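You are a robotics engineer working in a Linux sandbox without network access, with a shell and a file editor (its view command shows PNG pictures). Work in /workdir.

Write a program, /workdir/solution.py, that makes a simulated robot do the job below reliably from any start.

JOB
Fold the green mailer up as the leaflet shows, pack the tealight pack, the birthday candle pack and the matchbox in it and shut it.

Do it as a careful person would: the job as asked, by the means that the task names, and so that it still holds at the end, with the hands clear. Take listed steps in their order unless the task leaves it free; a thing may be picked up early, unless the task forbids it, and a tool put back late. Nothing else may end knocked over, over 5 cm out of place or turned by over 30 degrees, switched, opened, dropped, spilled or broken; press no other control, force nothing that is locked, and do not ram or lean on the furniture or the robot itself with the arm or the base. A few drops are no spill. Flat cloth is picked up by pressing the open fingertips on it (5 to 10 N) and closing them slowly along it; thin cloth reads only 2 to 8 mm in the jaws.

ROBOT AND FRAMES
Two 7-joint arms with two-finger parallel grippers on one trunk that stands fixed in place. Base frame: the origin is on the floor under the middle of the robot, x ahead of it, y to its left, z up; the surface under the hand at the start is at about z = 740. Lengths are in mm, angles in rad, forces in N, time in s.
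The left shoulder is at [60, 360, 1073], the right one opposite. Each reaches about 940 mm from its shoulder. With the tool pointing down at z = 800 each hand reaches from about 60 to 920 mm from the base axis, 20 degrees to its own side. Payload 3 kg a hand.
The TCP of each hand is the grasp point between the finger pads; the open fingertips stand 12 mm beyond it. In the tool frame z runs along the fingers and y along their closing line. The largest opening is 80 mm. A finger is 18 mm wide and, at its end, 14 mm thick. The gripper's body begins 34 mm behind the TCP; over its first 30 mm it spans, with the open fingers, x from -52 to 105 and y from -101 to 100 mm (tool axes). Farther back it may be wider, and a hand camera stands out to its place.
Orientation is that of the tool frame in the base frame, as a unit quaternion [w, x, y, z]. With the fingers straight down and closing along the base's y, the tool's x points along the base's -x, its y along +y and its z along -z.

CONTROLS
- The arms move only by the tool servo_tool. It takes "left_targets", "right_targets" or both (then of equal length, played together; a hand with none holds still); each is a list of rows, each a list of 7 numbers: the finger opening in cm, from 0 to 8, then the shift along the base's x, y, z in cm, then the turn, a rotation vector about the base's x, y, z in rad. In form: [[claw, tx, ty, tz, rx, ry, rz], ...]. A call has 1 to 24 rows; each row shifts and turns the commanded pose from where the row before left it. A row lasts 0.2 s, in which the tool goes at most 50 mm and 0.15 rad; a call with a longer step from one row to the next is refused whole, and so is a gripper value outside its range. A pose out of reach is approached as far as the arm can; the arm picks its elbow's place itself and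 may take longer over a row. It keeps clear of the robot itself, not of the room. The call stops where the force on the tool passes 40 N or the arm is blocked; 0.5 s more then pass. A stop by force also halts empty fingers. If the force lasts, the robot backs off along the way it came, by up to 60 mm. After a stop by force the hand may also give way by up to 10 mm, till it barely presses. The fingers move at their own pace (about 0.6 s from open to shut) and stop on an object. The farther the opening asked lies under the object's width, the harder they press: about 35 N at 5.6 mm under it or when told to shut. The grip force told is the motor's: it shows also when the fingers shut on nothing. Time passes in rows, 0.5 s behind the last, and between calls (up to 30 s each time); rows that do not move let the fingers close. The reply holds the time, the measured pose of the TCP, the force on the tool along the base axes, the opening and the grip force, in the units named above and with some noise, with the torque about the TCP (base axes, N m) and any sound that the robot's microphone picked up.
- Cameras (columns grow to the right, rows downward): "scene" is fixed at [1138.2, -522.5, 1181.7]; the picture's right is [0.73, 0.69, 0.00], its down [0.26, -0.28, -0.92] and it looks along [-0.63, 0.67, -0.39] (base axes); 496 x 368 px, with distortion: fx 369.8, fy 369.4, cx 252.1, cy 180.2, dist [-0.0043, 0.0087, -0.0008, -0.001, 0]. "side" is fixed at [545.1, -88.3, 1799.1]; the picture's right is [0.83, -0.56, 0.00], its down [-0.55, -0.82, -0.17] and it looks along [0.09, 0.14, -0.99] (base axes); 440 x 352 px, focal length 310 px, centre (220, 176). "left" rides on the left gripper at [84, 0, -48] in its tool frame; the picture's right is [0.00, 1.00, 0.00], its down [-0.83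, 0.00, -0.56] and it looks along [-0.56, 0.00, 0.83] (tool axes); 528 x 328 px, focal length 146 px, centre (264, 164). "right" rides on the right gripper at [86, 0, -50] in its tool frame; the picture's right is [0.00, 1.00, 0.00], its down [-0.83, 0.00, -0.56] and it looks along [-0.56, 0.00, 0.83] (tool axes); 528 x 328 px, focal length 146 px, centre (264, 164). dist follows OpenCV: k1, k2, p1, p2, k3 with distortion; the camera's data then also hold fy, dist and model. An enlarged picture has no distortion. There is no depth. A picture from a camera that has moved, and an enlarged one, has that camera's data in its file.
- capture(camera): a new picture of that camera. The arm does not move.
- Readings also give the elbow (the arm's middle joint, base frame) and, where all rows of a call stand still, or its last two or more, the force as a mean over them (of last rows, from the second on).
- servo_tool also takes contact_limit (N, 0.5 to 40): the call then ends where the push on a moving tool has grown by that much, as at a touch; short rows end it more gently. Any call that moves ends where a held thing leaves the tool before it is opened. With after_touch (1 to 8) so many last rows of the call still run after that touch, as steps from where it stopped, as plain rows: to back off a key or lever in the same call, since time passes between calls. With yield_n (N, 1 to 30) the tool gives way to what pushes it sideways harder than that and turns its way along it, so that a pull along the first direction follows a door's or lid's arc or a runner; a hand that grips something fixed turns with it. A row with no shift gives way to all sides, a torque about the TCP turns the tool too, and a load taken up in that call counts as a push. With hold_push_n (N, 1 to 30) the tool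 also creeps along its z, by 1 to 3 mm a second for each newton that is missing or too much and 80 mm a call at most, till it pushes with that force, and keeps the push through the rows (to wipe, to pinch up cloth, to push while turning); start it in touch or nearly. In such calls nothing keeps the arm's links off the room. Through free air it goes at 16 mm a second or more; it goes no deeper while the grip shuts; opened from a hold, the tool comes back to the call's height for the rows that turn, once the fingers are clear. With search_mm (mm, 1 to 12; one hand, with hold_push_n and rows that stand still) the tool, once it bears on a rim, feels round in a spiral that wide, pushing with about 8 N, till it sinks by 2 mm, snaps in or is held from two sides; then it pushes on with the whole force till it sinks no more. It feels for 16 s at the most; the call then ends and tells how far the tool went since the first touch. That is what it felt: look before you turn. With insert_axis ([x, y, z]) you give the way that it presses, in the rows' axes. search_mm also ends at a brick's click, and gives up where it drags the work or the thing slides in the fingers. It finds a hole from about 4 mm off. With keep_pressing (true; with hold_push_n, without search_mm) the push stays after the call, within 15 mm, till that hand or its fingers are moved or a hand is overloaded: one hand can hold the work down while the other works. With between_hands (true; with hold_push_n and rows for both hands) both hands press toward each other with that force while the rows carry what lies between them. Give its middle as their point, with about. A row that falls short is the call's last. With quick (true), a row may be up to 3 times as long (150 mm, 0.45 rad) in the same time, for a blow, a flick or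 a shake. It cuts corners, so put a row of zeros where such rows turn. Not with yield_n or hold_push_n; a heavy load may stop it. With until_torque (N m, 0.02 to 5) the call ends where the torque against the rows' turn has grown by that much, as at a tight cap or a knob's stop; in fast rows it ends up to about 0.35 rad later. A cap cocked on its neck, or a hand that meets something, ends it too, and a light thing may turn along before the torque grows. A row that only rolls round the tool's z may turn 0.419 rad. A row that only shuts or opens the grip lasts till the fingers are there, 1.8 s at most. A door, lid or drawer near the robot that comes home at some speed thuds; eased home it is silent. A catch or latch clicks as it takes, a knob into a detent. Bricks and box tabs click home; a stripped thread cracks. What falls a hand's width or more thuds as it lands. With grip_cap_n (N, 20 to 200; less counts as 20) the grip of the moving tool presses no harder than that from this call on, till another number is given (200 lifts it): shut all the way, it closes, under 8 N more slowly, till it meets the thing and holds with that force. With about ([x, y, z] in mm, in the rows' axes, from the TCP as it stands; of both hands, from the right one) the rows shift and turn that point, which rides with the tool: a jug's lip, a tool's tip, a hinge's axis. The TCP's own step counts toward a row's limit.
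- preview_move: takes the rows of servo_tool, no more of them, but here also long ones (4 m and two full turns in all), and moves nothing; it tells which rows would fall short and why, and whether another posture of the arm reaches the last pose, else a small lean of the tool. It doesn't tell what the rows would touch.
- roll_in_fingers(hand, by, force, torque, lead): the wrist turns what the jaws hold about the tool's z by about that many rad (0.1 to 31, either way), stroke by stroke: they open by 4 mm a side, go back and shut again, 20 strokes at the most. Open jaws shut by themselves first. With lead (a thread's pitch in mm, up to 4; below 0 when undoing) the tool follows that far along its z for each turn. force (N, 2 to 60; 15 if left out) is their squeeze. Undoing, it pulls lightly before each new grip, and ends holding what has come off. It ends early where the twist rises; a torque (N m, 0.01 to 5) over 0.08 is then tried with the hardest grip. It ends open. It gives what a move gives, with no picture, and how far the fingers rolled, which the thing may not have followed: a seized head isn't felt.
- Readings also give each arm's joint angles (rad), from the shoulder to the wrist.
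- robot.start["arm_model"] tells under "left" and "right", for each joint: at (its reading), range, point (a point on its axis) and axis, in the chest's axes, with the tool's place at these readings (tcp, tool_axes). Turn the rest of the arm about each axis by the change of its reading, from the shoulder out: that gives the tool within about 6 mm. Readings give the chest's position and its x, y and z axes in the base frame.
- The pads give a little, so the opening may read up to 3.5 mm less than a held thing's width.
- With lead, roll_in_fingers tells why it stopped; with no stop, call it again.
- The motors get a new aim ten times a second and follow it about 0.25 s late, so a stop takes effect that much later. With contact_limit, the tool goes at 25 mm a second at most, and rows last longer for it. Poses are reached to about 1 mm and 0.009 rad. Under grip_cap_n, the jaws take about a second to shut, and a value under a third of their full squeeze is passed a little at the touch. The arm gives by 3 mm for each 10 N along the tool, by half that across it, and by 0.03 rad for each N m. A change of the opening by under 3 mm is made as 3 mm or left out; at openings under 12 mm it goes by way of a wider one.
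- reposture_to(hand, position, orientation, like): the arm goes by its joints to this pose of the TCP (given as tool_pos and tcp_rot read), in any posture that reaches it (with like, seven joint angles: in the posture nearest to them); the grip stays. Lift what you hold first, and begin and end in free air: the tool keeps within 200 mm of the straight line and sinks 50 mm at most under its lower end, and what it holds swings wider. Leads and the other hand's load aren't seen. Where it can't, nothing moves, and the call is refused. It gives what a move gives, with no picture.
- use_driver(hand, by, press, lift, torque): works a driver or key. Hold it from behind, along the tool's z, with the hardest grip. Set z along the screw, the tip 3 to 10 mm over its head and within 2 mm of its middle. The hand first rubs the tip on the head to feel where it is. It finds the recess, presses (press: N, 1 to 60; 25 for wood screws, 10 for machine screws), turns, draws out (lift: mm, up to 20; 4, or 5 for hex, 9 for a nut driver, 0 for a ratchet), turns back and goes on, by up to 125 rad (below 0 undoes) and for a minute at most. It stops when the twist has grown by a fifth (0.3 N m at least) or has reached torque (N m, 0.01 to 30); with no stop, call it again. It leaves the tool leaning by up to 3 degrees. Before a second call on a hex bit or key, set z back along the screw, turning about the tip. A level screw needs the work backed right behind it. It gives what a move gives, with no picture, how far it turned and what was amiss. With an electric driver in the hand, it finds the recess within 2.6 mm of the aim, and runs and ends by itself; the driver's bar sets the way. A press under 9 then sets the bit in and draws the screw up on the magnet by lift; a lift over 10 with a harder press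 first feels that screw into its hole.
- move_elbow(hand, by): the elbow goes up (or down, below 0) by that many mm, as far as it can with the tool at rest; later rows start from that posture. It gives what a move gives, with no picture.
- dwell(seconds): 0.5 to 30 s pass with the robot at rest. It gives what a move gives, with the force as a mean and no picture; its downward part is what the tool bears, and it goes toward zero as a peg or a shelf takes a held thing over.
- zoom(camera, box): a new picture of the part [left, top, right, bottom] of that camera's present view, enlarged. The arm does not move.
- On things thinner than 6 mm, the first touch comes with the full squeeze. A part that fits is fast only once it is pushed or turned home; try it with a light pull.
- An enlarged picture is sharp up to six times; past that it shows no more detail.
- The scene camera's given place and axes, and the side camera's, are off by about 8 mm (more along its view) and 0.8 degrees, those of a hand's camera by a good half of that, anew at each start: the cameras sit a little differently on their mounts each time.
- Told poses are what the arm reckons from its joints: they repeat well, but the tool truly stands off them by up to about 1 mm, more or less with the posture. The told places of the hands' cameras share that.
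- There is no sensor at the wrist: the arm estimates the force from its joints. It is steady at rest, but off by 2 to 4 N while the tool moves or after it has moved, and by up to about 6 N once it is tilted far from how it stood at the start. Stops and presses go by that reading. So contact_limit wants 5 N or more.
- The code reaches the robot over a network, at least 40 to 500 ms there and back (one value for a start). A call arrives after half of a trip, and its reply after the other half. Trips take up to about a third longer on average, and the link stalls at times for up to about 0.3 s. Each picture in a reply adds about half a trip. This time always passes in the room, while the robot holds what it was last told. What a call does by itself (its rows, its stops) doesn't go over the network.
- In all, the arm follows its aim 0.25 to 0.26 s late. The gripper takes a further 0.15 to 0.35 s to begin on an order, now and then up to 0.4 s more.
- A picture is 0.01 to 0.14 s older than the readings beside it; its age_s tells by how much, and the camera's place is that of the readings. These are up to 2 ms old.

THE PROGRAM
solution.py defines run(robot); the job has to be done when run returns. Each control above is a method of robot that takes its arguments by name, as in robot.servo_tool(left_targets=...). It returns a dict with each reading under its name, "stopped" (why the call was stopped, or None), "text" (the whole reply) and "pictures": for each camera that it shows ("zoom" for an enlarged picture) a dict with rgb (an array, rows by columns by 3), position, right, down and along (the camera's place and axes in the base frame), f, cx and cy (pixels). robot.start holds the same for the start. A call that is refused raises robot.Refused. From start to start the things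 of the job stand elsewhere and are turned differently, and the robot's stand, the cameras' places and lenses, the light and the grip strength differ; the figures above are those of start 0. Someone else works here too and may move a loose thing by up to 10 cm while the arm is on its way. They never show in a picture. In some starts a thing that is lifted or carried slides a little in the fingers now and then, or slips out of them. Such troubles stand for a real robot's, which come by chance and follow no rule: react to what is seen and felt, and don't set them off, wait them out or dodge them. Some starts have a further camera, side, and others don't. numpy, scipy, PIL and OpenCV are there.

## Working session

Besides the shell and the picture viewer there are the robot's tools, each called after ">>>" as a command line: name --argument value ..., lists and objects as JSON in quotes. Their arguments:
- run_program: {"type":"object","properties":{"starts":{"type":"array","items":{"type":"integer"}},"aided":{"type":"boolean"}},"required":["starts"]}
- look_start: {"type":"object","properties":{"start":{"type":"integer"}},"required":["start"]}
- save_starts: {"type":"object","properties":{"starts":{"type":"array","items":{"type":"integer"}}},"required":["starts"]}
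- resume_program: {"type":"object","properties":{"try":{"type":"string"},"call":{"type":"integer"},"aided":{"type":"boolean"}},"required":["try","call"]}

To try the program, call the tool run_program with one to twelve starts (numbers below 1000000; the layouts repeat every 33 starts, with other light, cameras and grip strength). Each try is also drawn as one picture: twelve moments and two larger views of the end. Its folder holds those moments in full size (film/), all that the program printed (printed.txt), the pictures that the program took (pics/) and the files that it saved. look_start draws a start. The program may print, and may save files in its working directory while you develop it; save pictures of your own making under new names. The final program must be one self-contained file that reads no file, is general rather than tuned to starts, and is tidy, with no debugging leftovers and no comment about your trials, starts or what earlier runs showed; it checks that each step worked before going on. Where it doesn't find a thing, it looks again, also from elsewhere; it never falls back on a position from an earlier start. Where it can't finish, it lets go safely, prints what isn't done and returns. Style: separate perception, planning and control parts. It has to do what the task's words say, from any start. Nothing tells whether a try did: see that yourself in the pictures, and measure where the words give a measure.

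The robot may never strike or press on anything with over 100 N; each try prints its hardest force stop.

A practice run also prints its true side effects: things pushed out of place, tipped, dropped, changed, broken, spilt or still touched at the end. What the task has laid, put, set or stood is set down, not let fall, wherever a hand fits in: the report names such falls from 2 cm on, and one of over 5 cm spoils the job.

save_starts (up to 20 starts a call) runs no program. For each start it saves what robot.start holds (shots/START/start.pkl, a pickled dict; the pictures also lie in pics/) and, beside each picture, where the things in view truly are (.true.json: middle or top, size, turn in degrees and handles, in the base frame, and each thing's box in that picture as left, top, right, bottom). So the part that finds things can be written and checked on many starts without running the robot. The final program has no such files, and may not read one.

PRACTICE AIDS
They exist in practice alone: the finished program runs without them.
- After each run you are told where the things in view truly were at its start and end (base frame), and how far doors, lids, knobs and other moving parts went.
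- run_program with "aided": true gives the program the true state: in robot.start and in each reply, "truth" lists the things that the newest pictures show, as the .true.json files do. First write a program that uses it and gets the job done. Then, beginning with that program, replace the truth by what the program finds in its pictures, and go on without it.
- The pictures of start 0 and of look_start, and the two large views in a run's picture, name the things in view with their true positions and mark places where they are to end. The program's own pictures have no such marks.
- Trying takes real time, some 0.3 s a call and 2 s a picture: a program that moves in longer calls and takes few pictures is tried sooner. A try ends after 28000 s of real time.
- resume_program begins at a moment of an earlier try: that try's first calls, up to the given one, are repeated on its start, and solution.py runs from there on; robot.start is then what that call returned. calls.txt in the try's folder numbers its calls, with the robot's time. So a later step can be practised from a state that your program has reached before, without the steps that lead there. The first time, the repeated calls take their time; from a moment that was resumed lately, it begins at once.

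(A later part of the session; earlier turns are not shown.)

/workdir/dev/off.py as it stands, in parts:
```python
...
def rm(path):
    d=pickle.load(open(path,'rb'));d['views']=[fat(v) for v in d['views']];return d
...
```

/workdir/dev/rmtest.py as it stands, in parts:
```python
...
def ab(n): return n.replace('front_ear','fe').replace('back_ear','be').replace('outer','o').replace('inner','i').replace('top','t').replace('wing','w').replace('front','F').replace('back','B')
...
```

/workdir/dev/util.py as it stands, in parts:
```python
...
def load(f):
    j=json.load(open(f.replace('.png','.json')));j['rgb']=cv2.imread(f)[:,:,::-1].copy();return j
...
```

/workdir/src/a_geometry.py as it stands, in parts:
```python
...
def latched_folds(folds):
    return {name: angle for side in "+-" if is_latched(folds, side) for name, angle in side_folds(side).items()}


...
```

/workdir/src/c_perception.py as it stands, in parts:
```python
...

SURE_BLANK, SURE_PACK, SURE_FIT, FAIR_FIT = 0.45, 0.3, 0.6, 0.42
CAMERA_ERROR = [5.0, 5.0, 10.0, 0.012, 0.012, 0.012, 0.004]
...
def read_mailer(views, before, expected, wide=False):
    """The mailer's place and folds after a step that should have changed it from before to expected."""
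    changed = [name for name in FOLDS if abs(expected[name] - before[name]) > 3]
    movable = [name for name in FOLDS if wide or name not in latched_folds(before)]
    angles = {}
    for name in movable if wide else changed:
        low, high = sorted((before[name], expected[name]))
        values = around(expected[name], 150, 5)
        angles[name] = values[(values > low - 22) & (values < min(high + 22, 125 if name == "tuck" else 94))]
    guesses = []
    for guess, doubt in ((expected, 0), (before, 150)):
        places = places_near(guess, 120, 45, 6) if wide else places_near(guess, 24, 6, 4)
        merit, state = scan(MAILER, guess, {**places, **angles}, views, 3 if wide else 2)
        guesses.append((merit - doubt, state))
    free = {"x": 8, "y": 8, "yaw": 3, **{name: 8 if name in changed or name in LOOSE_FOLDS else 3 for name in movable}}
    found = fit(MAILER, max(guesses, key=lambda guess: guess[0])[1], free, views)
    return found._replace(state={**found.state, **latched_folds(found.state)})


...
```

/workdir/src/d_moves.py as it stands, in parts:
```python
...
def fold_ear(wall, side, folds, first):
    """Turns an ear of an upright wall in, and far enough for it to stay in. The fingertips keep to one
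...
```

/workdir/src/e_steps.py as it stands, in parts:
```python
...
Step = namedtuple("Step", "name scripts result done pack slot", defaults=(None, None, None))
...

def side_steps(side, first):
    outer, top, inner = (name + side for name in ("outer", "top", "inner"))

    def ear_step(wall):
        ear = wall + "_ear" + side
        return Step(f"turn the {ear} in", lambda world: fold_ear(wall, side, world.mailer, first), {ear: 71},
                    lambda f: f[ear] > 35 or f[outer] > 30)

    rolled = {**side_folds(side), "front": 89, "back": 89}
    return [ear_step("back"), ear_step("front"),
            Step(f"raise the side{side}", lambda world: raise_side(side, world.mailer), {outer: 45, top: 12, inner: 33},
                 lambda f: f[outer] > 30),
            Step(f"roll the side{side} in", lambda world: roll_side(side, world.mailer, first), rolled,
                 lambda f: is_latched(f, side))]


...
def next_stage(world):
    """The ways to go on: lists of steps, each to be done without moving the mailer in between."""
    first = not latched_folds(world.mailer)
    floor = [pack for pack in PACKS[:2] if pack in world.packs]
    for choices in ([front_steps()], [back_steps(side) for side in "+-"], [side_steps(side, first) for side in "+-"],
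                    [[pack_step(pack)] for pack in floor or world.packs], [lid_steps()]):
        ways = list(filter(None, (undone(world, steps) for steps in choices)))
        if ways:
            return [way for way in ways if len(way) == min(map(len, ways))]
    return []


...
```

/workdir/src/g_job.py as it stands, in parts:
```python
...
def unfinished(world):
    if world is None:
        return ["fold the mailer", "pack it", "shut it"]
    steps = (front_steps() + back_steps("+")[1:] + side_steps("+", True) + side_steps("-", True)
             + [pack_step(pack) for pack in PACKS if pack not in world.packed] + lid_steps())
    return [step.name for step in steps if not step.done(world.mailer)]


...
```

```bash
cd /workdir && cat dev/aid.py
```

```text
# ---- dev only
import pickle,time
np.set_printoptions(precision=1,suppress=True,linewidth=200)
TN={'back wall':'back','front wall':'front','left back ear':'back_ear-','right back ear':'back_ear+','left front ear':'front_ear-','right front ear':'front_ear+','left outer wall':'outer-','right outer wall':'outer+','left wall top':'top-','right wall top':'top+','left inner wall':'inner-','right inner wall':'inner+','lid':'lid','left lid wing':'wing-','right lid wing':'wing+','tuck flap':'tuck'}
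PIV={'back':(0,59),'front':(0,-59),'outer+':(88.3,0),'outer-':(-88.3,0)}
class D: T={};seen={};calls=0;log=[];job=None;peek=();resume=None
def ab(n): return n.replace('front_ear','fe').replace('back_ear','be').replace('outer','o').replace('inner','i').replace('top','t').replace('wing','w').replace('front','F').replace('back','B')
def short(n): return n.replace('slide the mailer to ','>').replace('the ','').replace('birthday ','').replace(' pack','').replace('stand ','').replace('turn ','').replace('fold ','').replace(' up','').replace(' in','').replace(' wall','').replace('_ear','E').replace(' side','')
def _take(r):
    for t in r.get('truth',[]) or []: n=t['name'].replace('green mailer ','');D.T[n]=t;D.seen[n]=D.calls
_call=Control.call
def call(s,name,**a):
    r=_call(s,name,**a);D.calls+=1;_take(r)
    if r.get('stopped') and 'as much as' not in r['stopped'] and 'left the tool' not in r['stopped']: print('  STOP #%d'%D.calls,r['stopped'][:100])
    if r.get('heard') and 'click' not in str(r['heard']): print('  heard #%d'%D.calls,str(r['heard'])[:80])
    return r
Control.call=call
def true_state(since):
    T={k:t for k,t in D.T.items() if D.seen[k]>=since}
    if 'green mailer' not in T: return {}
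    m=T['green mailer'];A=[(0,0)];B=[m['centre'][:2]]
    for k,t in T.items():
        if TN.get(k) in PIV: A.append(PIV[TN[k]]);B.append(t['pivot'][:2])
    A,B=np.array(A,float),np.array(B,float)
    v=optimize.least_squares(lambda v:np.r_[(apply(on_table(*v),at_height(A,0))[:,:2]-B).ravel(),v[2]-m['yaw']],[*m['centre'][:2],m['yaw']]).x
    return dict(zip(('x','y','yaw'),v),**{TN[k]:t['now'] for k,t in T.items() if k in TN})
def slim(v):
    return dict(camera=v.camera,rgb=v.rgb.astype(np.uint8),position=v.position,axes=v.axes,f=v.f,centre=v.centre,tint=v.tint,free=v.free.astype(np.uint8))
def dump(kind,**k): pickle.dump(k,open('%s_%04d.pkl'%(kind,D.calls),'wb'))
_rm=read_mailer
def read_mailer(views,before,expected,wide=False):
    f=_rm(views,before,expected,wide);D.last=f;D.wide=wide
    dump('rm',views=[slim(v) for v in views],before=before,expected=expected,truth=true_state(D.since),wide=wide);return f
_lm=Job.locate_mailer
def locate_mailer(s,changes):
    D.since=D.calls+1;b=s.world.mailer;_lm(s,changes);m=s.world.mailer;t=true_state(D.since);f=D.last
    o='ok%.2f%s'%(f.agreement,'W' if D.wide else '')
    if t: o+=' e%.0f,%.0f,%.0f'%(m['x']-t['x'],m['y']-t['y'],wrap(m['yaw']-t['yaw']))
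    if 'x' in changes: o+=' at %d,%d,%d'%tuple(s.world.place)
    for n in FOLDS:
        if n in changes and abs(changes[n]-b[n])>8 or abs(m[n]-t.get(n,m[n]))>6 or abs(m[n]-b[n])>8: o+=' %s=%.0f'%(ab(n),m[n])+('/%.0f'%t[n] if n in t and abs(t[n]-m[n])>2 else '')
    D.line+=' '+o
Job.locate_mailer=locate_mailer
D.views=[]
_tk=Eyes.take
def take(s,camera,box=None):
    v=_tk(s,camera,box);D.views.append(slim(v));return v
Eyes.take=take
def wt(w): return tuple(w._replace(packs={p.name:v for p,v in w.packs.items()},packed={p.name:v for p,v in w.packed.items()}))
_lp=Job.locate_pack
def locate_pack(s,pack,views=None):
    D.views=[];w0=wt(s.world)
    try: _lp(s,pack,views)
    finally: dump('lp',views=D.views+[slim(v) for v in views or []],world=w0,pack=pack.name,truth=D.T.get(pack.name))
    w=s.world;t=D.T.get(pack.name)
    if pack in w.packed: D.line+=' IN %(x).0f,%(y).0f,%(z).0f,%(yaw).0f'%w.packed[pack]+(' true %s'%apply(np.linalg.inv(w.frame),t['centre']) if t else '')
    elif t: p=w.packs[pack];D.line+=' p%.0f,%.0f,%.0f'%(p['x']-t['centre'][0],p['y']-t['centre'][1],wrap(2*(p['yaw']-t['yaw']))/2)
Job.locate_pack=locate_pack
_pf=Job.perform
def perform(s,step):
    D.line='#%d %s'%(D.calls,short(step.name));dump('w',world=wt(s.world),errors=s.eyes.errors,tints=s.eyes.tints,now=s.control.joints())
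    try: _pf(s,step)
    finally: print(D.line)
    if D.stop and D.stop in step.name: raise SystemExit
Job.perform=perform
D.stop=None
_sv=Job.survey
def survey(s):
    D.line='survey';D.job=s
    if D.resume:
        d=pickle.loads(D.resume);P={p.name:p for p in PACKS};w=World(*d['world'])
        s.world=w._replace(packs={P[k]:v for k,v in w.packs.items()},packed={P[k]:v for k,v in w.packed.items()});s.eyes.errors=d['errors'];s.eyes.tints=d['tints'];return
    _sv(s);t=true_state(0);m=s.world.mailer
    print(D.line,*(['e%.1f,%.1f,%.1f'%(m['x']-t['x'],m['y']-t['y'],wrap(m['yaw']-t['yaw']))] if t else []),list(s.eyes.first))
Job.survey=survey
_ei=Eyes.__init__
def ei(s,control,arms):
    if D.resume:
        P={}
        for c in('scene','side','left','right'):
            try: P[c]=control.picture(c)
            except Failure: pass
        control.readings={**control.readings,'pictures':P}
    _ei(s,control,arms)
Eyes.__init__=ei
_pi=Player.__init__
def pi(s,control,eyes,world,step,plan):
    _pi(s,control,eyes,world,step,plan);D.line+=' %s%.1f'%(s.hand[0],plan.score)
Player.__init__=pi
_pm=Player.play_move
def pm(s,move):
    _pm(s,move)
    if move.note and any(k in s.step.name for k in D.peek):
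        since=D.calls+1;s.eyes.look(apply(s.world.frame,at_height(rectangle(-150,150,-120,150),50)),30,[c for c in s.eyes.first if c not in HANDS]);t=true_state(since);inv=np.linalg.inv(s.world.frame)
        print('  #%d'%D.calls,move.note,*['%s=%.1f'%(ab(n),t[n]) for n in FOLDS if abs(t.get(n,0))>.5 and (n in('lid','tuck') or not 87<t[n]<94)],t and apply(inv,(t['x'],t['y'],740))[:2],t and '%.0f'%wrap(t['yaw']-s.world.mailer['yaw']),*['%s%s'%(h[0],inv[:3,:3]@s.control.force(h)) for h in HANDS],'w',*[s.control.readings[h+'_width'] for h in HANDS])
Player.play_move=pm
for _n in('aim','check_load'):
    def _w(s,_f=getattr(Player,_n),_n=_n):
        D.views=[]
        try: _f(s)
        finally: dump(_n[0]*2,views=D.views,world=wt(s.world),pack=s.step.pack.name,truth=D.T.get(s.step.pack.name),pose=tuple(s.control.measured(s.hand)),load=s.load)
        p=frame_of(s.world.packs[s.step.pack])[:3,3];D.line+=' %s%s'%(_n[0],(apply(s.correction,p)-p)[:2].round())
    setattr(Player,_n,_w)
_run=run
def run(robot):
    _take(robot.start)
    try: _run(robot)
    except SystemExit: pass
```

```bash
cd /workdir && cat src/d_moves.py
```

```text
# ------------------------------------------ planning: the moves of each step
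# A step is a script for a working hand and a holding hand, written in the
# mailer frame for the side of positive x and mirrored for the other.

FIRM, GENTLE = 200, 20
Move = namedtuple("Move", "work hold step rest limit push grip click dwell width free cue note",
                  defaults=((), (), 45.0, 0, None, None, FIRM, False, 0.0, None, False, None, None))
ARM_STIFFNESS = 3.0
RIM, GRIP_DEPTH, CARRY_HEIGHT = 66.5, 11.0, 52.0
WALLS_UP = [{"front": 85, "back": 82, "lid": -12}]


class Script:
    def __init__(self, moves, states, penalty=0.0):
        self.moves, self.states, self.penalty = moves, states, penalty

    def mirrored(self):
        moves = [m._replace(work=[p.mirrored() for p in m.work], hold=[p.mirrored() for p in m.hold]) for m in self.moves]
        return Script(moves, [{other_side(k): v for k, v in folds.items()} for folds in self.states], self.penalty)

    def on(self, side):
        return self if side == "+" else self.mirrored()

    def card(self):
        return np.vstack([mailer_points(folds)[::2] for folds in self.states])

    def paths(self):
        """Both hands' poses in step with each other, from cruising height down and up again."""
        paths = {role: [getattr(self.moves[0], role)[0]] for role in ("work", "hold") if getattr(self.moves[0], role)}
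        for move in self.moves:
            for i in range(max(len(move.work), len(move.hold))):
                for role, path in paths.items():
                    poses = getattr(move, role)
                    path.append(poses[min(i, len(poses) - 1)] if poses else path[-1])
        paths = {role: [cruising(path[0])] + path[1:] + [cruising(path[-1])] for role, path in paths.items()}
        return {role: paths[role][:1] + path for role, path in subdivide(paths, 50, 0.25).items()}

    def balls(self):
        return np.vstack([hand_balls(pose) for path in self.paths.values() for pose in path])

    def pressed(self):
        """The places where the holding hand bears on the table."""
        tips = np.vstack([hand_balls(pose)[[-6, -3], :3] for pose in self.paths.get("hold", [])] + [np.zeros((1, 3))])
        return tips[tips[:, 2] < 15]

    def misses_card(self):
        """Whether the working hand keeps off the mailer in the moves that may not touch it."""
        poses, last = [], self.paths["work"][0]
        for move in self.moves:
            if move.free:
                poses += subdivide({"work": [last, *move.work]}, 25, 0.2)["work"]
            last = move.work[-1] if move.work else last
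        return not poses or clearance(np.vstack([hand_balls(pose) for pose in poses]), spatial.cKDTree(self.card)).min() > 10


CRUISE = 300.0


def lowest_point(pose):
    balls = hand_balls(pose)
    return (balls[:, 2] - balls[:, 3]).min()


def cruising(pose):
    """The pose lifted, in the mailer frame, over all that stands on the table."""
    return pose.moved(UP * max(0.0, CRUISE - lowest_point(pose)))


def spaced(first, last, step):
    return np.linspace(first, last, math.ceil(abs(last - first) / step) + 1)


def downward(camera):
    """Fingers down, with the camera's side of the hand at this heading."""
    return turn("z", camera) @ np.diag([1.0, -1.0, -1.0])


def leaning(R, towards, degrees):
    return turn(heading(towards + 90), degrees) @ R


def placed(point, R, w, local=(0, 0, TIP)):
    """The pose that puts a point of the tool at a place."""
    return Pose(np.asarray(point, float) - R @ np.asarray(local, float), R, w)


def on_panel(folds, name, x, y, z=CARD / 2):
    return apply(panel_frames(folds)[name], (x, y, z))


def outer_face(point, push, camera, slope, w=0.0, overlap=0.0):
    """A finger's outer face at a point, facing the heading push and leaning back by slope."""
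    R = leaning(downward(push + 90 * camera), push + 180, slope)
    return placed(point, R, w, (0, camera * (w / 2 + FINGER), TIP - overlap))


def poking(point, push, R):
    """The shut fingertips behind a point of a panel that they push along its normal push."""
    local = R.T @ push
    return placed(point - push * (9 * abs(local[0]) + FINGER * abs(local[1])), R, 0.0)


class Press:
    """Both open fingertips pressing card on the table; the wrist leans to the heading towards."""

    def __init__(self, x, y, towards, lean=38.0, newtons=14.0, w=80.0):
        R = leaning(downward(towards + 180), towards, lean)
        self.touching = placed((x, y, CARD - 0.8), R, w, (-9 if lean > 0 else 9, 0, TIP))
        self.over = self.touching.moved(UP * 25)
        self.newtons = newtons

    def down(self):
        return [Move(hold=[self.touching.moved(UP * 5)], step=12),
                Move(hold=[self.touching.moved(-UP * self.newtons / ARM_STIFFNESS)], step=1.5)]

    def up(self):
        return [Move(hold=[self.over])]


class WallGrip:
    """Jaws round a wall, which they hold upright and press on the table; grip gives their pose
    for an angle of the wall and an opening."""

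    def __init__(self, grip, angle, newtons=9.0):
        self.grip, self.angle, self.sink = grip, angle, UP * newtons / ARM_STIFFNESS
        self.over = grip(angle, 40).backed(30).moved(UP * 15)

    def down(self):
        return [Move(hold=[self.grip(self.angle, 40)], step=12), Move(hold=[self.grip(self.angle, 0)], rest=4),
                Move(hold=[self.grip(self.angle, 0).moved(-self.sink / 2), self.grip(90, 0).moved(-self.sink)], step=3)]

    def up(self):
        return [Move(hold=[self.grip(90, 0)]), Move(hold=[self.grip(90, 40)], rest=3),
                Move(hold=[self.grip(90, 40).backed(30).moved(UP * 15)], step=15)]


class Pinch:
    """Jaws round a panel, where it stands."""

    def __init__(self, grip):
        self.grip = grip
        self.over = grip.opened(60).backed(45)

    def down(self):
        return [Move(hold=[self.grip.opened(60)], step=12), Move(hold=[self.grip], rest=4), Move(hold=[self.grip.moved(-UP)])]

    def up(self):
        return [Move(hold=[self.grip.opened(60)], rest=3), Move(hold=[self.over], step=15)]


def front_grip(folds, x, lean, camera):
    return WallGrip(lambda angle, w: pinching({"front": angle}, "front", x, -116, 270 - lean, camera, w), folds["front"])


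def ear_grip(folds, elevation):
    """Holds the back wall by its ear of negative x, as long as that is not turned in."""
    return WallGrip(lambda angle, w: pinching({"back": angle}, "back_ear+", 127, 98, elevation, -1, w).mirrored(),
                    folds["back"], 12.0)


class Flap:
    """A finger's outer face working a flap that lies on the table and points to the heading out."""

    def __init__(self, x, y, out, length, camera, w=80.0):
        self.hinge, self.out, self.length, self.camera, self.w = np.array([x, y, 0.0]), out, length, camera, w

    def finger(self, angle, radius, slope, feed=0.0, overlap=0.0):
        c, s = cos_sin(angle)
        point = self.hinge + heading(self.out) * (radius * c + CARD / 2 * s - feed) + UP * (CARD / 2 * (1 - c) + radius * s)
        return outer_face(point, self.out + 180, self.camera, slope, self.w, overlap)

    def at(self, angle, slid=5.0):
        """The finger pushing the flap, once that is off the table."""
        if angle >= 90:
            return self.finger(angle, self.length - 11, 0, slid)
        return self.finger(angle, self.length, ramp(angle, (10, 0), (42, 6), (60, 10), (90, 0)), slid,
                           ramp(angle, (10, 6), (20, 11)))

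    def lift(self, top, slid=5.0):
        """The finger bears on the cut edge and takes it up by friction, then pushes on to the angle top."""
        apart = self.finger(0, self.length + 7, -1)
        arc = [self.finger(a, self.length - ramp(a, (0, 4), (42, 3)), ramp(a, (0, -1), (6, 0), (42, 6)),
                           ramp(a, (0, 0), (6, 3), (42, 7))) for a in range(0, 43, 2)]
        onward = [self.finger(a, self.length, ramp(a, (42, 6), (60, 10), (90, 0)), ramp(a, (42, 9), (75, slid)),
                              ramp(a, (42, 2), (85, 11))) if a < 90 else self.at(a, slid)
                  for a in spaced(50, top, 10)]
        return [Move(work=[apart.moved(UP * 6)], step=12),
                Move(work=[apart, self.finger(0, self.length + 1, -1), self.finger(0, self.length - 2, -1)], step=3.5),
                Move(work=arc[:5], step=1.0, rest=3), Move(work=arc[5:], step=3.5, note="caught"),
                Move(work=onward, step=10)]

    def over(self):
        return self.finger(0, self.length + 7, -1).moved(UP * 25)


def pinching(folds, name, x, y, elevation, camera, w):
    """Jaws round a side panel at a point of the flat blank; the wrist lies outward, turned towards the lid."""
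    to_wrist, side = heading(elevation), heading(elevation + 90 * camera)
    R = np.c_[side, np.cross(-to_wrist, side), -to_wrist]
    return Pose(np.array([x, y, CARD / 2]), R, w).under(panel_frames(folds)[name])


def flap_holder(x=-195.0):
    """Holds the blank by the flat side flap of negative x, clear of the walls and the lid."""
    return Press(x, 0, 180, 30, 16)


def base_holder(x):
    """Holds the box by its base, close behind the front wall."""
    return Press(x, -25, 90, -10, 16)


def held(hold, first, moves, entry=None):
    """The moves of the working hand, from the pose first on, while the other hand holds the card down."""
    approach = [entry, first] if entry else [first]
    return [Move(work=approach, hold=[hold.over]), *hold.down(), *moves, *hold.up()]


def fold_front():
    """Lifts the front wall and bends it far over, so that it springs back to upright. The holding
    hand starts on the base and then makes room."""
    scripts = []
    for y, lean in ((125, 30), (150, 15)):
        for side, camera in itertools.product("+-", (1, -1)):
            wall, near, far = Flap(28, -59, 270, 64.4, camera), Press(28, 45, 90, 30), Press(28, y, 90, lean)
            moves = [Move(work=[wall.over()], hold=[near.over]), *near.down(), *wall.lift(62),
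                     Move(work=[wall.at(45), wall.at(30, -8)], step=8), *near.up(), Move(hold=[far.over]), *far.down(),
                     Move(work=[wall.at(a) for a in spaced(30, 154, 10)], step=8, dwell=7.0, note="pushed"),
                     Move(work=[wall.at(a) for a in (130, 110, 90, 65)] + [wall.at(65).moved((0, -12, 15))], step=14),
                     *far.up()]
            scripts.append(Script(moves, [{"front": 90}]).on(side))
    return scripts


def slide(folds, way):
    """Takes the mailer by its front wall and slides it through the places of way, given in its own frame."""
    scripts = []
    for x, lean in ((30, 0), (-30, 0), (30, -25), (-30, 25)):
        for camera in (1, -1):
            grip = pinching(folds, "front", x, -112, 270 - lean, camera, 0.0)
            last = grip.under(way[-1])
            moves = [Move(work=[grip.opened(40).backed(45)]), Move(work=[grip.opened(40)], step=12), Move(work=[grip], rest=4),
                     Move(work=[grip.under(place) for place in way], step=12, rest=2, note="slid"),
                     Move(work=[last.opened(40)], rest=3), Move(work=[last.opened(40).backed(45)], step=15)]
            scripts.append(Script(moves, [folds]))
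    return scripts


def stand_wing(side):
    """Lifts a wing of the lid off the table, to serve as a handle for the back wall."""
    scripts = []
    for hold in (Press(-50, 185, 225, 38), Press(-60, 200, 180, 38), Press(-50, 170, 270, 38)):
        for camera in (1, -1):
            wing = Flap(77, 202, 0, 53.8, camera)
            moves = wing.lift(125)
            moves[-1] = moves[-1]._replace(note="pushed")
            moves.append(Move(work=[wing.at(90), wing.at(50), wing.at(50).moved((12, 0, 10))], step=12))
            scripts.append(Script(held(hold, wing.over(), moves), [{"front": 85, "wing+": 90}]).on(side))
    return scripts


def fold_back(side):
    """Swings the back wall far over by the lid's wing; the lid is bent back, so that it stays out of the way."""
    def grip(back, lid, wing, w=0.0):
        return pinching({"back": back, "lid": lid, "wing+": wing}, "wing+", 115, 200, elevation, camera, w)

    def swung(back):
        lid = ramp(back, (0, 0), (30, -5), (105, -26), (155, -42))
        return grip(back, lid, ramp(back, (0, 74), (40, 60), (100, 30)))

    scripts = []
    hold = base_holder(-32)
    for elevation, camera in ((30, -1), (15, -1), (15, 1)):
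        moves = [Move(work=[grip(0, 0, 72, 50).backed(45)], hold=[hold.over]), *hold.down(),
                 Move(work=[grip(0, 0, 72, 50)], step=12), Move(work=[swung(0)], rest=5, note="gripped"),
                 Move(work=[swung(back) for back in spaced(0, 116, 8)], step=12, note="upright"),
                 Move(work=[swung(118)], rest=1),
                 Move(hold=[hold.over, hold.over.moved((0, 0, 50)), hold.over.moved((-40, -70, 110))], step=25, note="left"),
                 Move(work=[swung(back) for back in spaced(122, 152, 6)], step=8, dwell=7.0, note="pushed"),
                 Move(work=[grip(back, ramp(back, (90, -15), (155, -42)), 30) for back in spaced(145, 90, 10)], step=12),
                 Move(work=[grip(90, -15, 30, 50)], rest=4), Move(work=[grip(90, -15, 30, 50).backed(50)], step=15)]
        scripts.append(Script(moves, [{"front": 85}]).on(side))
    return scripts


EAR_POKES = {  # by the ear's angle: the heading of the wrist and its lean
    "front": [((0, -30, 35), (90, -30, 35), (125, -28, 28))],
    "back": [((0, -5, 41), (20, -5, 40), (40, -5, 35), (60, -15, 25), (80, -38, 15), (100, -48, 15), (125, -68, 15))],
}


def fold_ear(wall, side, folds, first):
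    """Turns an ear of an upright wall in, and far enough for it to stay in. The fingertips keep to one
    spot on the ear, for any sliding would tip the wall."""
    name, sign = wall + "_ear+", 1 if wall == "back" else -1
    found = folds[wall] if first or wall == "back" else 90

    def poke(ear):
        towards, lean = (np.interp(ear, *np.array(style).T[[0, k]]) for k in (1, 2))
        T = panel_frames({wall: ramp(ear, (10, found), (70, max(found, 87))), name: ear})[name]
        return poking(apply(T, (132.5, sign * 91, 0)), T[:3, 2], leaning(downward(towards), towards, lean))

    holds = [flap_holder(x) for x in (-170, -205)] if first else [front_grip(folds, -60, 40, camera) for camera in (-1, 1)]
    scripts = []
    for style in EAR_POKES[wall]:
        behind = poke(0).moved((2, 20 * sign, 0))
        moves = [Move(work=[behind], step=20), Move(work=[poke(ear) for ear in spaced(0, 126, 9)], step=9, dwell=6.0, note="pushed"),
                 Move(work=[poke(ear) for ear in (110, 90, 70, 58)] + [poke(58).backed(40)], step=14)]
        scripts += [Script(held(hold, behind.moved((35, 0, 35)), moves), WALLS_UP).on(side) for hold in holds]
    return scripts


def raise_side(side, folds):
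    """Stands the tip of a side flap up as a handle, and carries the outer wall up by it."""
    def grip(outer, w=0.0):
        inner = ramp(outer, (0, 56), (20, 46), (88, 15))
        return pinching({"outer+": outer, "top+": 8, "inner+": inner}, "inner+", 211, 0, 0, -1, w)

    flap = Flap(160, 0, 0, 62, 1)
    moves = flap.lift(95) + [
        Move(work=[flap.at(70), flap.at(40).moved((10, 0, 0)), flap.at(40).moved((10, 0, 35))], step=12),
        Move(work=[grip(0, 70).backed(45)]), Move(work=[grip(0, 70)], step=12), Move(work=[grip(0)], rest=4),
        Move(work=[grip(outer) for outer in spaced(0, 88, 8)], step=10, dwell=4.0, note="carried"),
        Move(work=[grip(outer) for outer in (75, 65, 55)], step=12), Move(work=[grip(55, 50)], rest=3),
        Move(work=[grip(55, 50).backed(45)], step=15)]
    return [Script(held(front_grip(folds, -60, 40, camera), flap.over(), moves), WALLS_UP).on(side)
            for camera in (-1, 1)]


def roll_side(side, folds, first):
    """Rolls a raised side flap over the ears. One finger bends the inner wall over and down while the
    other backs the outer wall; the palm flattens the wall's top, and the jaws bring the tabs to their slots."""
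    def astride(z, slope, w, x=90.3):
        return placed((x, 0, z), leaning(downward(270), 0, slope), w, (0, -w / 2, TIP))

    def upright(z, w):
        return Pose(np.array([84.5, 0.0, z]), downward(270), w)

    moves = [
        Move(work=[astride(38, 35, 60, 120)], step=10),
        Move(work=[astride(37, 35, 60)], step=6, note="backed"),
        Move(work=[astride(35, 28, 56), astride(32, 20, 52), astride(30, 10, 47), astride(29, 0, 42)], step=4, note="over"),
        Move(work=[astride(29, 0, w) for w in range(38, 13, -4)], rest=2, note="closing"),
        Move(work=[upright(39, 14)], step=2), Move(work=[upright(35, 14)], push=14.0, rest=8),
        Move(work=[upright(35, 34)], push=24.0, rest=23, dwell=6.0, note="flat"),
        Move(work=[upright(35, 34)], push=4.0, rest=10), Move(work=[upright(35, 20)], push=4.0, rest=4),
        Move(work=[upright(35, 0)], push=3.0, rest=10, note="shut"),
        Move(work=[upright(35, 0)], push=18.0, rest=8, grip=GENTLE),
        Move(work=[upright(35, 0)], push=28.0, rest=23, grip=GENTLE, click=True, note="clicked"),
        Move(work=[upright(35, 14)], push=20.0, rest=15, dwell=3.0, note="seated"),
        Move(work=[upright(42, 26)], rest=3), Move(work=[upright(90, 26)], step=12)]
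    holds = [ear_grip(folds, elevation) for elevation in (55, 60)] if first else [
        front_grip(folds, -60, 40, camera) for camera in (-1, 1)]
    return [Script(held(hold, astride(38, 35, 60, 250), moves), WALLS_UP).on(side) for hold in holds]


def walled(folds):
    """The fold angles of the box with all four walls done."""
    return {**folds, **side_folds("+"), **side_folds("-")}


def pack_grip(size, flip, lean, offset):
    """The open jaws round the top of a pack's long sides, in the pack's frame."""
    point = heading(flip) * offset + UP * (size[2] - GRIP_DEPTH)
    return placed(point, leaning(downward(flip), flip, lean), size[1] + 14)


def at_level(pose, z):
    return Pose(np.array([*pose.p[:2], z]), pose.R, pose.w)


def carry(width, entry, taking, way, leaving):
    """Takes a pack at the pose taking, carries it along the way and lets it go at the pose leaving."""
    holding = {"grip": GENTLE, "width": width}
    over = at_level(leaving, way[-1].p[2])
    return [Move(work=entry + [taking.moved(UP * 80)], free=True),
            Move(work=[taking.moved(UP * (GRIP_DEPTH + 6))], step=20, free=True, cue="aim"),
            Move(work=[taking.moved(UP * (GRIP_DEPTH + 5))], step=5), Move(work=[taking], step=5, limit=10.0),
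            Move(work=[taking.opened(0)], rest=7, **holding),
            Move(work=[at_level(taking, CARRY_HEIGHT).opened(0)], step=15, cue="lifted", **holding),
            Move(work=[at_level(way[0], CARRY_HEIGHT).opened(0)], step=20, free=True, **holding),
            Move(work=[pose.opened(0) for pose in way + [over]], step=15, cue="check load", **holding),
            Move(work=[over.opened(0)], step=10, **holding),
            Move(work=[leaving.opened(0)], step=10, limit=10.0, **holding),
            Move(work=[leaving.opened(width + 6)], rest=3, grip=GENTLE),
            Move(work=[over.opened(width + 6)], step=15)]


def stow(size, origin, slot, folds):
    """Carries a pack round the lid and over the front wall to its slot in the box. There the hand's camera is
    over the front wall, and the palm stays over the rim."""
    side = math.copysign(1, origin[0, 3])
    scripts = []
    for gate, lean, flip in itertools.product(((190 * side, -40), (230 * side, -70), (110 * side, -160)), (0, 6), (0, 180)):
        grip = pack_grip(size, flip, lean, slot[1] + 12)
        taking = grip.under(origin)
        leaving = grip.under(rigid(turn("z", 270 - flip), slot))
        leaving = at_level(leaving, max(leaving.p[2], RIM + 2.5 + 0.4 * lean - PALM))
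        way = [Pose(np.array([*p, RIM + 32]), leaving.R, 0.0) for p in (gate, leaving.p[:2] - (0, 35))]
        entry = [Pose(np.array([*gate, RIM + 90]), taking.R, taking.w)]
        scripts.append(Script(carry(size[1], entry, taking, way, leaving), [folds], lean / 100))
    return scripts


def set_aside(size, origin, goal, folds):
    """Carries a pack to another place on the table."""
    scripts = []
    for lean, flip in itertools.product((0, 8), (0, 180)):
        grip = pack_grip(size, flip, lean, 0)
        leaving = grip.under(goal).moved(UP * 2)
        scripts.append(Script(carry(size[1], [], grip.under(origin), [at_level(leaving, CARRY_HEIGHT)], leaving), [folds]))
    return scripts


def drag(size, origin, shift, headings, folds):
    """Presses the shut fingertips on a pack and draws it over the table; the wrist leans to one of the headings."""
    scripts = []
    for lean, towards, roll in itertools.product((20, 35, 48), headings, (0, 180)):
        R = leaning(downward(towards + roll), towards, lean)
        touching = placed(origin[:3, 3] + UP * size[2], R, 0.0, (-9 if roll else 9, 0, TIP))
        pressing = touching.moved(-UP * 7 / ARM_STIFFNESS)
        moves = [Move(work=[touching.moved(heading(towards) * 90 + UP * 130), touching.moved(UP * 40)], free=True),
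                 Move(work=[touching.moved(UP * 7)], step=15, cue="aim"),
                 Move(work=[touching.moved(UP * 6)], step=15), Move(work=[pressing], step=2, rest=2, cue="lifted"),
                 Move(work=[pressing.moved(shift)], step=8, rest=2, free=True),
                 Move(work=[touching.moved(shift + UP * 30)], step=10),
                 Move(work=[cruising(touching.moved(shift + heading(towards) * 40))], free=True)]
        scripts.append(Script(moves, [folds]))
    return scripts


def fold_wing(side, folds):
    """Bends a wing of the lid far over, while the other hand holds the lid by the tuck flap."""
    lid = {name: folds[name] for name in ("back", "lid", "tuck")}
    first = min(folds["wing" + side], 60) - 10

    def poke(wing):
        T = panel_frames({**lid, "wing+": wing})["wing+"]
        towards = ramp(wing, (0, 15), (60, -15), (120, -45), (153, -55))
        return poking(apply(T, (123, 201, 0)), T[:3, 2], leaning(downward(towards), towards, lean))

    scripts = []
    for (x, elevation, lean), camera in itertools.product(((-15, 110, 40), (-45, 130, 40), (-45, 130, 28)), (1, -1)):
        hold, behind = Pinch(pinching(lid, "tuck", x, 286, elevation, camera, 0.0)), poke(first - 20)
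        moves = [Move(work=[behind], step=15),
                 Move(work=[poke(wing) for wing in spaced(first, 153, 9)], step=9, dwell=6.0, note="pushed"),
                 Move(work=[poke(wing) for wing in (130, 110, 90, 70)] + [poke(70).backed(40)], step=14)]
        scripts.append(Script(held(hold, behind.backed(50), moves), [walled(lid)]).on(side))
    return scripts


def bend_tuck(folds):
    """Takes the tuck flap by its edge and turns it over; the lid leans back meanwhile, to spare the wrist."""
    def grip(tuck, w=0.0):
        lid = ramp(tuck, (folds["tuck"], folds["lid"]), (40, -20), (120, -42))
        return pinching({"back": folds["back"], "lid": lid, "tuck": tuck}, "tuck", 0, 287, elevation, camera, w)

    scripts = []
    for elevation, camera in itertools.product((90, 70, 110), (1, -1)):
        moves = [Move(work=[grip(folds["tuck"], 60).backed(50)]), Move(work=[grip(folds["tuck"], 60)], step=12),
                 Move(work=[grip(folds["tuck"])], rest=4, width=CARD),
                 Move(work=[grip(tuck) for tuck in spaced(folds["tuck"], 120, 8)], step=10, dwell=6.0, note="turned"),
                 Move(work=[grip(tuck) for tuck in (105, 90, 70)], step=12), Move(work=[grip(70, 50)], rest=3),
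                 Move(work=[grip(70, 50).backed(45)], step=15)]
        scripts.append(Script(moves, [walled(folds)]))
    return scripts


def shut_lid(folds):
    """Takes the lid and the tuck flap between the fingertips like a roof, creases the flap, lowers both
    till the flap's edge is behind the front wall, and presses the lid home with the rear finger.
    While the lid stands steep, the palm bears on the ridge and keeps the box from sliding."""
    def spots(lid, tuck, front=48.0, rear=48.0):
        frames = panel_frames({"back": 90, "lid": lid, "tuck": tuck})
        return apply(frames["tuck"], (0, 238.6 + front, 0)), apply(frames["lid"], (0, 238.6 - rear, 0))

    def finger(point, rear, tilt, w):
        return placed(point, leaning(downward(90 + 90 * camera), 270, tilt), w, (0, rear * camera * w / 2, TIP))

    def roof(*state):
        front, rear = spots(*state)
        _, run, rise = rear - front
        return finger(front, -1, math.degrees(math.atan2(rise, run)), math.hypot(run, rise))

    def lowered(lid):
        return roof(lid, ramp(lid, (0, 157), (30, 150), (55, 119), (70, 107)), ramp(lid, (38, 48), (56, 33), (70, 30)))

    def pressing(lid, tilt, w):
        return finger(spots(lid, 0)[1], 1, tilt, w).moved(UP * FINGER * cos_sin(max(0, -tilt))[1])

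    def from_upright():
        found, bent = min(folds["lid"] + folds["back"] - 90, 0), min(folds["tuck"], 110)
        creasing = max(found, -14)
        down = [finger(spots(ramp(tuck, (bent, found), (145, creasing)), tuck, ramp(tuck, (100, 35), (145, 40)))[0], -1,
                       ramp(tuck, (125, 0), (145, creasing)), ramp(tuck, (125, 72), (145, 50))) for tuck in spaced(bent, 145, 7)]
        crease = [roof(creasing, *state) for state in ((147, 40, 34), (152, 41, 37), (158, 42, 40), (158, 48.5, 47))]
        return [Move(work=[down[0].moved(UP * 25)]), Move(work=down, step=6), Move(work=crease, step=3, rest=2, dwell=6.0),
                Move(work=[lowered(lid) for lid in spaced(creasing + 3, 38, 3)], step=6),
                Move(work=[lowered(lid) for lid in spaced(38, 56, 3)], step=5)]

    def from_half_open():
        lid = min(folds["lid"], 56)
        astride = roof(folds["lid"], folds["tuck"], ramp(lid, (38, 48), (56, 33)))
        return [Move(work=[astride.opened(80).backed(45)]), Move(work=[astride.opened(80)], step=8),
                Move(work=[astride.opened(w) for w in spaced(80, astride.w, 5)] + [astride.towards(lowered(lid), 0.5)], step=4),
                Move(work=[lowered(lid) for lid in spaced(lid, 56, 3)], step=4, rest=2)]

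    def tucking():
        return [Move(work=[lowered(lid) for lid in spaced(56, 70, 2)], step=3, limit=15.0, note="in"),
                Move(work=[pressing(70, 16, w) for w in spaced(lowered(70).w, 66, 4)], step=4, rest=2),
                Move(work=[pressing(lid, ramp(lid, (70, 16), (76, 0), (88, -16)), 66) for lid in spaced(70, 88, 2)],
                     step=4, limit=20.0, note="low"),
                Move(work=[pressing(88, -16, w) for w in spaced(66, 22, 4)], step=4, rest=2),
                Move(work=[pressing(88, tilt, 22) for tilt in spaced(-16, 0, 4)], step=4)]

    scripts = []
    for camera in (1, -1):
        shut = pressing(90, 0, 22)
        if folds["lid"] > 66:
            moves = [Move(work=[shut.moved(UP * 65)]), Move(work=[shut.moved(UP * 3)], step=3, limit=20.0)]
        else:
            moves = (from_half_open() if folds["lid"] > 20 else from_upright()) + tucking()
        moves += [Move(work=[shut], push=16.0, rest=12), Move(work=[shut], push=29.0, rest=15, dwell=6.0, note="shut"),
                  Move(work=[shut.moved(UP * 2), shut.moved(UP * 12)], step=2), Move(work=[shut.moved(UP * 40)], step=10)]
        scripts.append(Script(moves, [walled(folds)]))
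    return scripts
```

```bash
cd /workdir && cat dev/rmall.py dev/rmtest.py; ls runs | tail -12; ls runs/085_start0 | tr '\n' ' '
```

```text
__name__='x';exec(open('/workdir/dev/rmtest.py').read())
n=0
for a in sys.argv[1:]:
  for f in sorted(glob.glob('/workdir/runs/%s/rm_*.pkl'%a)):
    d=rm(f);t=d['truth'];b,e=d['before'],d['expected'];r=read_mailer(d['views'],b,e,d['wide']);m=r.state;n+=1
    bad=['%s=%.0f/%.0f'%(ab(k),m[k],t[k]) for k in FOLDS if k in t and abs(m[k]-t[k])>(16 if k[:3] in('top','inn') or 'ear' in k and abs(e[k]-b[k])>8 else 25 if 'ear' in k else 9 if k[0]=='w' else 4)]
    if t and (math.hypot(m['x']-t['x'],m['y']-t['y'])>2.2 or abs(wrap(m['yaw']-t['yaw']))>1): bad.append('e%.1f,%.1f,%.1f'%(m['x']-t['x'],m['y']-t['y'],wrap(m['yaw']-t['yaw'])))
    if bad or not is_sure(r): print(f[14:-4].replace('start',''),'ok%.2f'%r.agreement,*bad)
print(n)
exec(open('/workdir/dev/off.py').read())
import sys
def ab(n): return n.replace('front_ear','fe').replace('back_ear','be').replace('outer','o').replace('inner','i').replace('top','t').replace('wing','w').replace('front','F').replace('back','B')
def test(f,fix=True):
    d=rm(f);t=d['truth'];b,e=d['before'],d['expected']
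    if fix and b['front']>120: b['front']=e['front']=85
    t0=time.time();r=read_mailer(d['views'],b,e,d['wide']);m=r.state
    print(f[14:].replace('start',''),'ok%.2f n%d s%.1f'%(r.agreement,r.points,max(r.spread['x'],r.spread['y'])),t and 'e%.1f,%.1f,%.1f'%(m['x']-t['x'],m['y']-t['y'],wrap(m['yaw']-t['yaw'])),*['%s=%.0f/%.0f'%(ab(n),m[n],t.get(n,999)) for n in FOLDS if abs(m[n]-t.get(n,m[n]))>4 or abs(e[n]-b[n])>8],'%.1fs'%(time.time()-t0));return d,r
if __name__=='__main__':
    for a in sys.argv[1:]:
        for f in sorted(glob.glob('/workdir/runs/%s/rm_*.pkl'%a)): test(f)
078_start8
079_start8
080_start8
081_start8
082_start8
083_start8
084_start8
085_start0
085_start1
085_start2
085_start6
086_start6
calls.txt film film.png lp_0040.pkl lp_0044.pkl lp_0048.pkl pics printed.txt rm_0079.pkl rm_0098.pkl rm_0120.pkl rm_0148.pkl rm_0163.pkl rm_0184.pkl rm_0204.pkl rm_0237.pkl rm_0276.pkl rm_0300.pkl rm_0323.pkl rm_0346.pkl rm_0369.pkl solution.py w_0048.pkl w_0079.pkl w_0098.pkl w_0120.pkl w_0148.pkl w_0163.pkl w_0184.pkl w_0204.pkl w_0237.pkl w_0276.pkl w_0300.pkl w_0323.pkl w_0346.pkl 
```

```bash
cd /workdir && python3 - <<'E'
import pickle,glob
for f in sorted(glob.glob('runs/085_start[012]/rm_*.pkl')):
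    d=pickle.load(open(f,'rb'));b,e,t=d['before'],d['expected'],d['truth']
    ch=[k for k in b if k in e and isinstance(k,str) and abs(e[k]-b[k])>3]
    if any('back_ear' in k for k in ch) and len(ch)<3: print(f[5:],ch,{k:(round(b[k]),round(t.get(k,999))) for k in ('wing+','wing-','lid','back','back_ear+','back_ear-')})
E
```

```text
085_start0/rm_0184.pkl ['back_ear+'] {'wing+': (1, 0), 'wing-': (47, 47), 'lid': (-11, -11), 'back': (77, 999), 'back_ear+': (1, 68), 'back_ear-': (0, -1)}
085_start0/rm_0300.pkl ['back_ear-'] {'wing+': (1, 0), 'wing-': (48, 74), 'lid': (-12, -12), 'back': (91, 999), 'back_ear+': (90, 999), 'back_ear-': (0, 61)}
085_start0/rm_0323.pkl ['back_ear-'] {'wing+': (0, 0), 'wing-': (63, 74), 'lid': (-10, -12), 'back': (88, 999), 'back_ear+': (90, 999), 'back_ear-': (20, 68)}
085_start0/rm_0346.pkl ['back_ear-'] {'wing+': (1, 0), 'wing-': (69, 76), 'lid': (-10, -12), 'back': (87, 999), 'back_ear+': (90, 999), 'back_ear-': (23, 72)}
085_start0/rm_0369.pkl ['back_ear-'] {'wing+': (1, 0), 'wing-': (72, 76), 'lid': (-10, -12), 'back': (87, 999), 'back_ear+': (90, 999), 'back_ear-': (24, 72)}
085_start1/rm_0171.pkl ['back_ear+'] {'wing+': (0, 1), 'wing-': (46, 47), 'lid': (-9, -10), 'back': (78, 999), 'back_ear+': (1, 69), 'back_ear-': (-1, -1)}
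085_start1/rm_0307.pkl ['back_ear-'] {'wing+': (2, 1), 'wing-': (51, 74), 'lid': (-9, -12), 'back': (89, 999), 'back_ear+': (90, 999), 'back_ear-': (1, 70)}
085_start1/rm_0330.pkl ['back_ear-'] {'wing+': (3, 1), 'wing-': (66, 75), 'lid': (-10, -12), 'back': (86, 999), 'back_ear+': (90, 999), 'back_ear-': (20, 72)}
085_start1/rm_0353.pkl ['back_ear-'] {'wing+': (3, 1), 'wing-': (71, 75), 'lid': (-10, -12), 'back': (86, 999), 'back_ear+': (90, 999), 'back_ear-': (24, 70)}
085_start1/rm_0376.pkl ['back_ear-'] {'wing+': (3, 1), 'wing-': (72, 75), 'lid': (-9, -12), 'back': (86, 999), 'back_ear+': (90, 999), 'back_ear-': (22, 72)}
085_start2/rm_0195.pkl ['back_ear+'] {'wing+': (2, 1), 'wing-': (49, 47), 'lid': (-13, -14), 'back': (75, 999), 'back_ear+': (-4, 69), 'back_ear-': (-6, -6)}
085_start2/rm_0312.pkl ['back_ear-'] {'wing+': (2, 1), 'wing-': (49, 69), 'lid': (-15, -16), 'back': (90, 999), 'back_ear+': (90, 999), 'back_ear-': (-5, 69)}
085_start2/rm_0335.pkl ['back_ear-'] {'wing+': (2, 1), 'wing-': (66, 69), 'lid': (-15, -16), 'back': (88, 999), 'back_ear+': (90, 999), 'back_ear-': (18, 68)}
085_start2/rm_0357.pkl ['back_ear-'] {'wing+': (2, 1), 'wing-': (68, 70), 'lid': (-15, -16), 'back': (88, 999), 'back_ear+': (90, 999), 'back_ear-': (20, 72)}
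085_start2/rm_0380.pkl ['back_ear-'] {'wing+': (3, 1), 'wing-': (69, 73), 'lid': (-15, -16), 'back': (87, 999), 'back_ear+': (90, 999), 'back_ear-': (21, 73)}
```

```bash
cd /workdir && python3 - <<'E'
import re
def sub(f,a,b,n=1):
    s=open(f).read();assert a in s,(f,a);open(f,'w').write(s.replace(a,b) if n==0 else s.replace(a,b,n))
sub('src/c_perception.py','''        angles[name] = values[(values > low - 22) & (values < min(high + 22, 125 if name == "tuck" else 94))]
''','''        angles[name] = values[(values > low - 22) & (values < min(high + 22, 125 if name == "tuck" else 94))]
        if "ear" in name:  # An ear shows against the table only while it stands out.
            angles[name] = [low, high]
''')
sub('src/c_perception.py','SURE_BLANK, SURE_PACK, SURE_FIT, FAIR_FIT = 0.45, 0.3, 0.6, 0.42','SURE_BLANK, SURE_PACK, SURE_FIT, FAIR_FIT = 0.45, 0.3, 0.52, 0.42')
sub('src/e_steps.py','''def side_steps(side, first):
    outer, top, inner = (name + side for name in ("outer", "top", "inner"))

    def ear_step(wall):
        ear = wall + "_ear" + side
        return Step(f"turn the {ear} in", lambda world: fold_ear(wall, side, world.mailer, first), {ear: 71},
''','''def side_steps(side, folds):
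    outer, top, inner, wing = (name + side for name in ("outer", "top", "inner", "wing"))
    first = not latched_folds(folds)

    def ear_step(wall):
        ear = wall + "_ear" + side
        brushed = {wing: max(folds[wing], 72)} if wall == "back" and folds[wing] > 30 else {}
        return Step(f"turn the {ear} in", lambda world: fold_ear(wall, side, world.mailer, first), {ear: 71, **brushed},
''')
sub('src/e_steps.py','''    first = not latched_folds(world.mailer)
    floor''','''    floor''')
sub('src/e_steps.py','[side_steps(side, first) for side in "+-"]','[side_steps(side, world.mailer) for side in "+-"]')
sub('src/g_job.py','side_steps("+", True) + side_steps("-", True)','side_steps("+", world.mailer) + side_steps("-", world.mailer)')
E
cat dev/off.py | head -30; cat > /tmp/t.py <<'E'
__name__='x';exec(open('/workdir/dev/rmtest.py').read())
for f in ['085_start0/rm_0300','085_start1/rm_0307','085_start2/rm_0312','085_start0/rm_0184','085_start1/rm_0171','085_start2/rm_0195']:
    d=rm('/workdir/runs/'+f+'.pkl');t=d['truth'];b,e=d['before'],dict(d['expected'])
    if e['back_ear-']>50: e['wing-']=72
    r=read_mailer(d['views'],b,e);m=r.state
    print(f,'%.2f'%r.agreement,{ab(k):(round(m[k]),round(t.get(k,999))) for k in('wing-','back_ear-','back_ear+')})
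E
OMP_NUM_THREADS=1 python3 /tmp/t.py
```

```text
# offline tools
import glob,pickle,json,time
for _f in sorted(glob.glob('/workdir/src/[a-g]_*.py')): exec(compile(open(_f).read(),_f,'exec'))
np.set_printoptions(precision=1,suppress=True,linewidth=200)
rot=turn
_g=open('/workdir/dev/geo.py').read();exec(_g[:_g.index('# panel:')]);exec(_g[_g.index('def draw'):])
def start(s): return pickle.load(open(f'/workdir/shots/{s}/start.pkl','rb'))
def things(s):
    T={}
    for c in('scene','side'): T.update({t['name']:t for t in json.load(open(f'/workdir/shots/{s}/pics/000_{c}.true.json'))['things']})
    return T
def tframe(s):
    m=things(s)['green mailer'];return on_table(*m['centre'][:2],m['yaw'])
def HB(P):
    B=hand_boxes(max(P.w,0));S=np.diag([1.,-1,1])
    for k in('nose','plug'): c,A,h=B[k];B[k+'2']=(S@c,S@A@S,h)
    return place(B,P.R,P.p)
FINE={n:at_height(np.vstack([along_outline(p.outline,3),within_outline(p.outline,5)]),1.5) for n,p in PANELS.items()}
def cardgap(P,folds,skip=()):
    A=HB(P);best={}
    for n,T in panel_frames(folds).items():
        pts=apply(T,FINE[n])
        for k,b in A.items():
            if k in skip: continue
            d=sd(b,pts).min()-1.5
            if d<best.get(n,(1e9,))[0]: best[n]=(round(float(d),1),k)
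    return sorted([(v[0],n,v[1]) for n,v in best.items()])[:3]
def check(script):
    S=script.sketch();low=min(lowest(HB(P)) for path in S.values() for P in path)
    hh=min(clear(HB(a),HB(b)) for a,b in list(zip(S['work'],S['hold']))[::2]) if 'hold' in S else None
085_start0/rm_0300 0.81 {'w-': (74, 74), 'be-': (71, 61), 'be+': (90, 999)}
085_start1/rm_0307 0.79 {'w-': (70, 74), 'be-': (67, 70), 'be+': (90, 999)}
085_start2/rm_0312 0.81 {'w-': (67, 69), 'be-': (68, 69), 'be+': (90, 999)}
085_start0/rm_0184 0.82 {'w-': (46, 47), 'be-': (0, -1), 'be+': (70, 68)}
085_start1/rm_0171 0.89 {'w-': (47, 47), 'be-': (-1, -1), 'be+': (70, 69)}
085_start2/rm_0195 0.88 {'w-': (46, 47), 'be-': (-6, -6), 'be+': (71, 69)}
```

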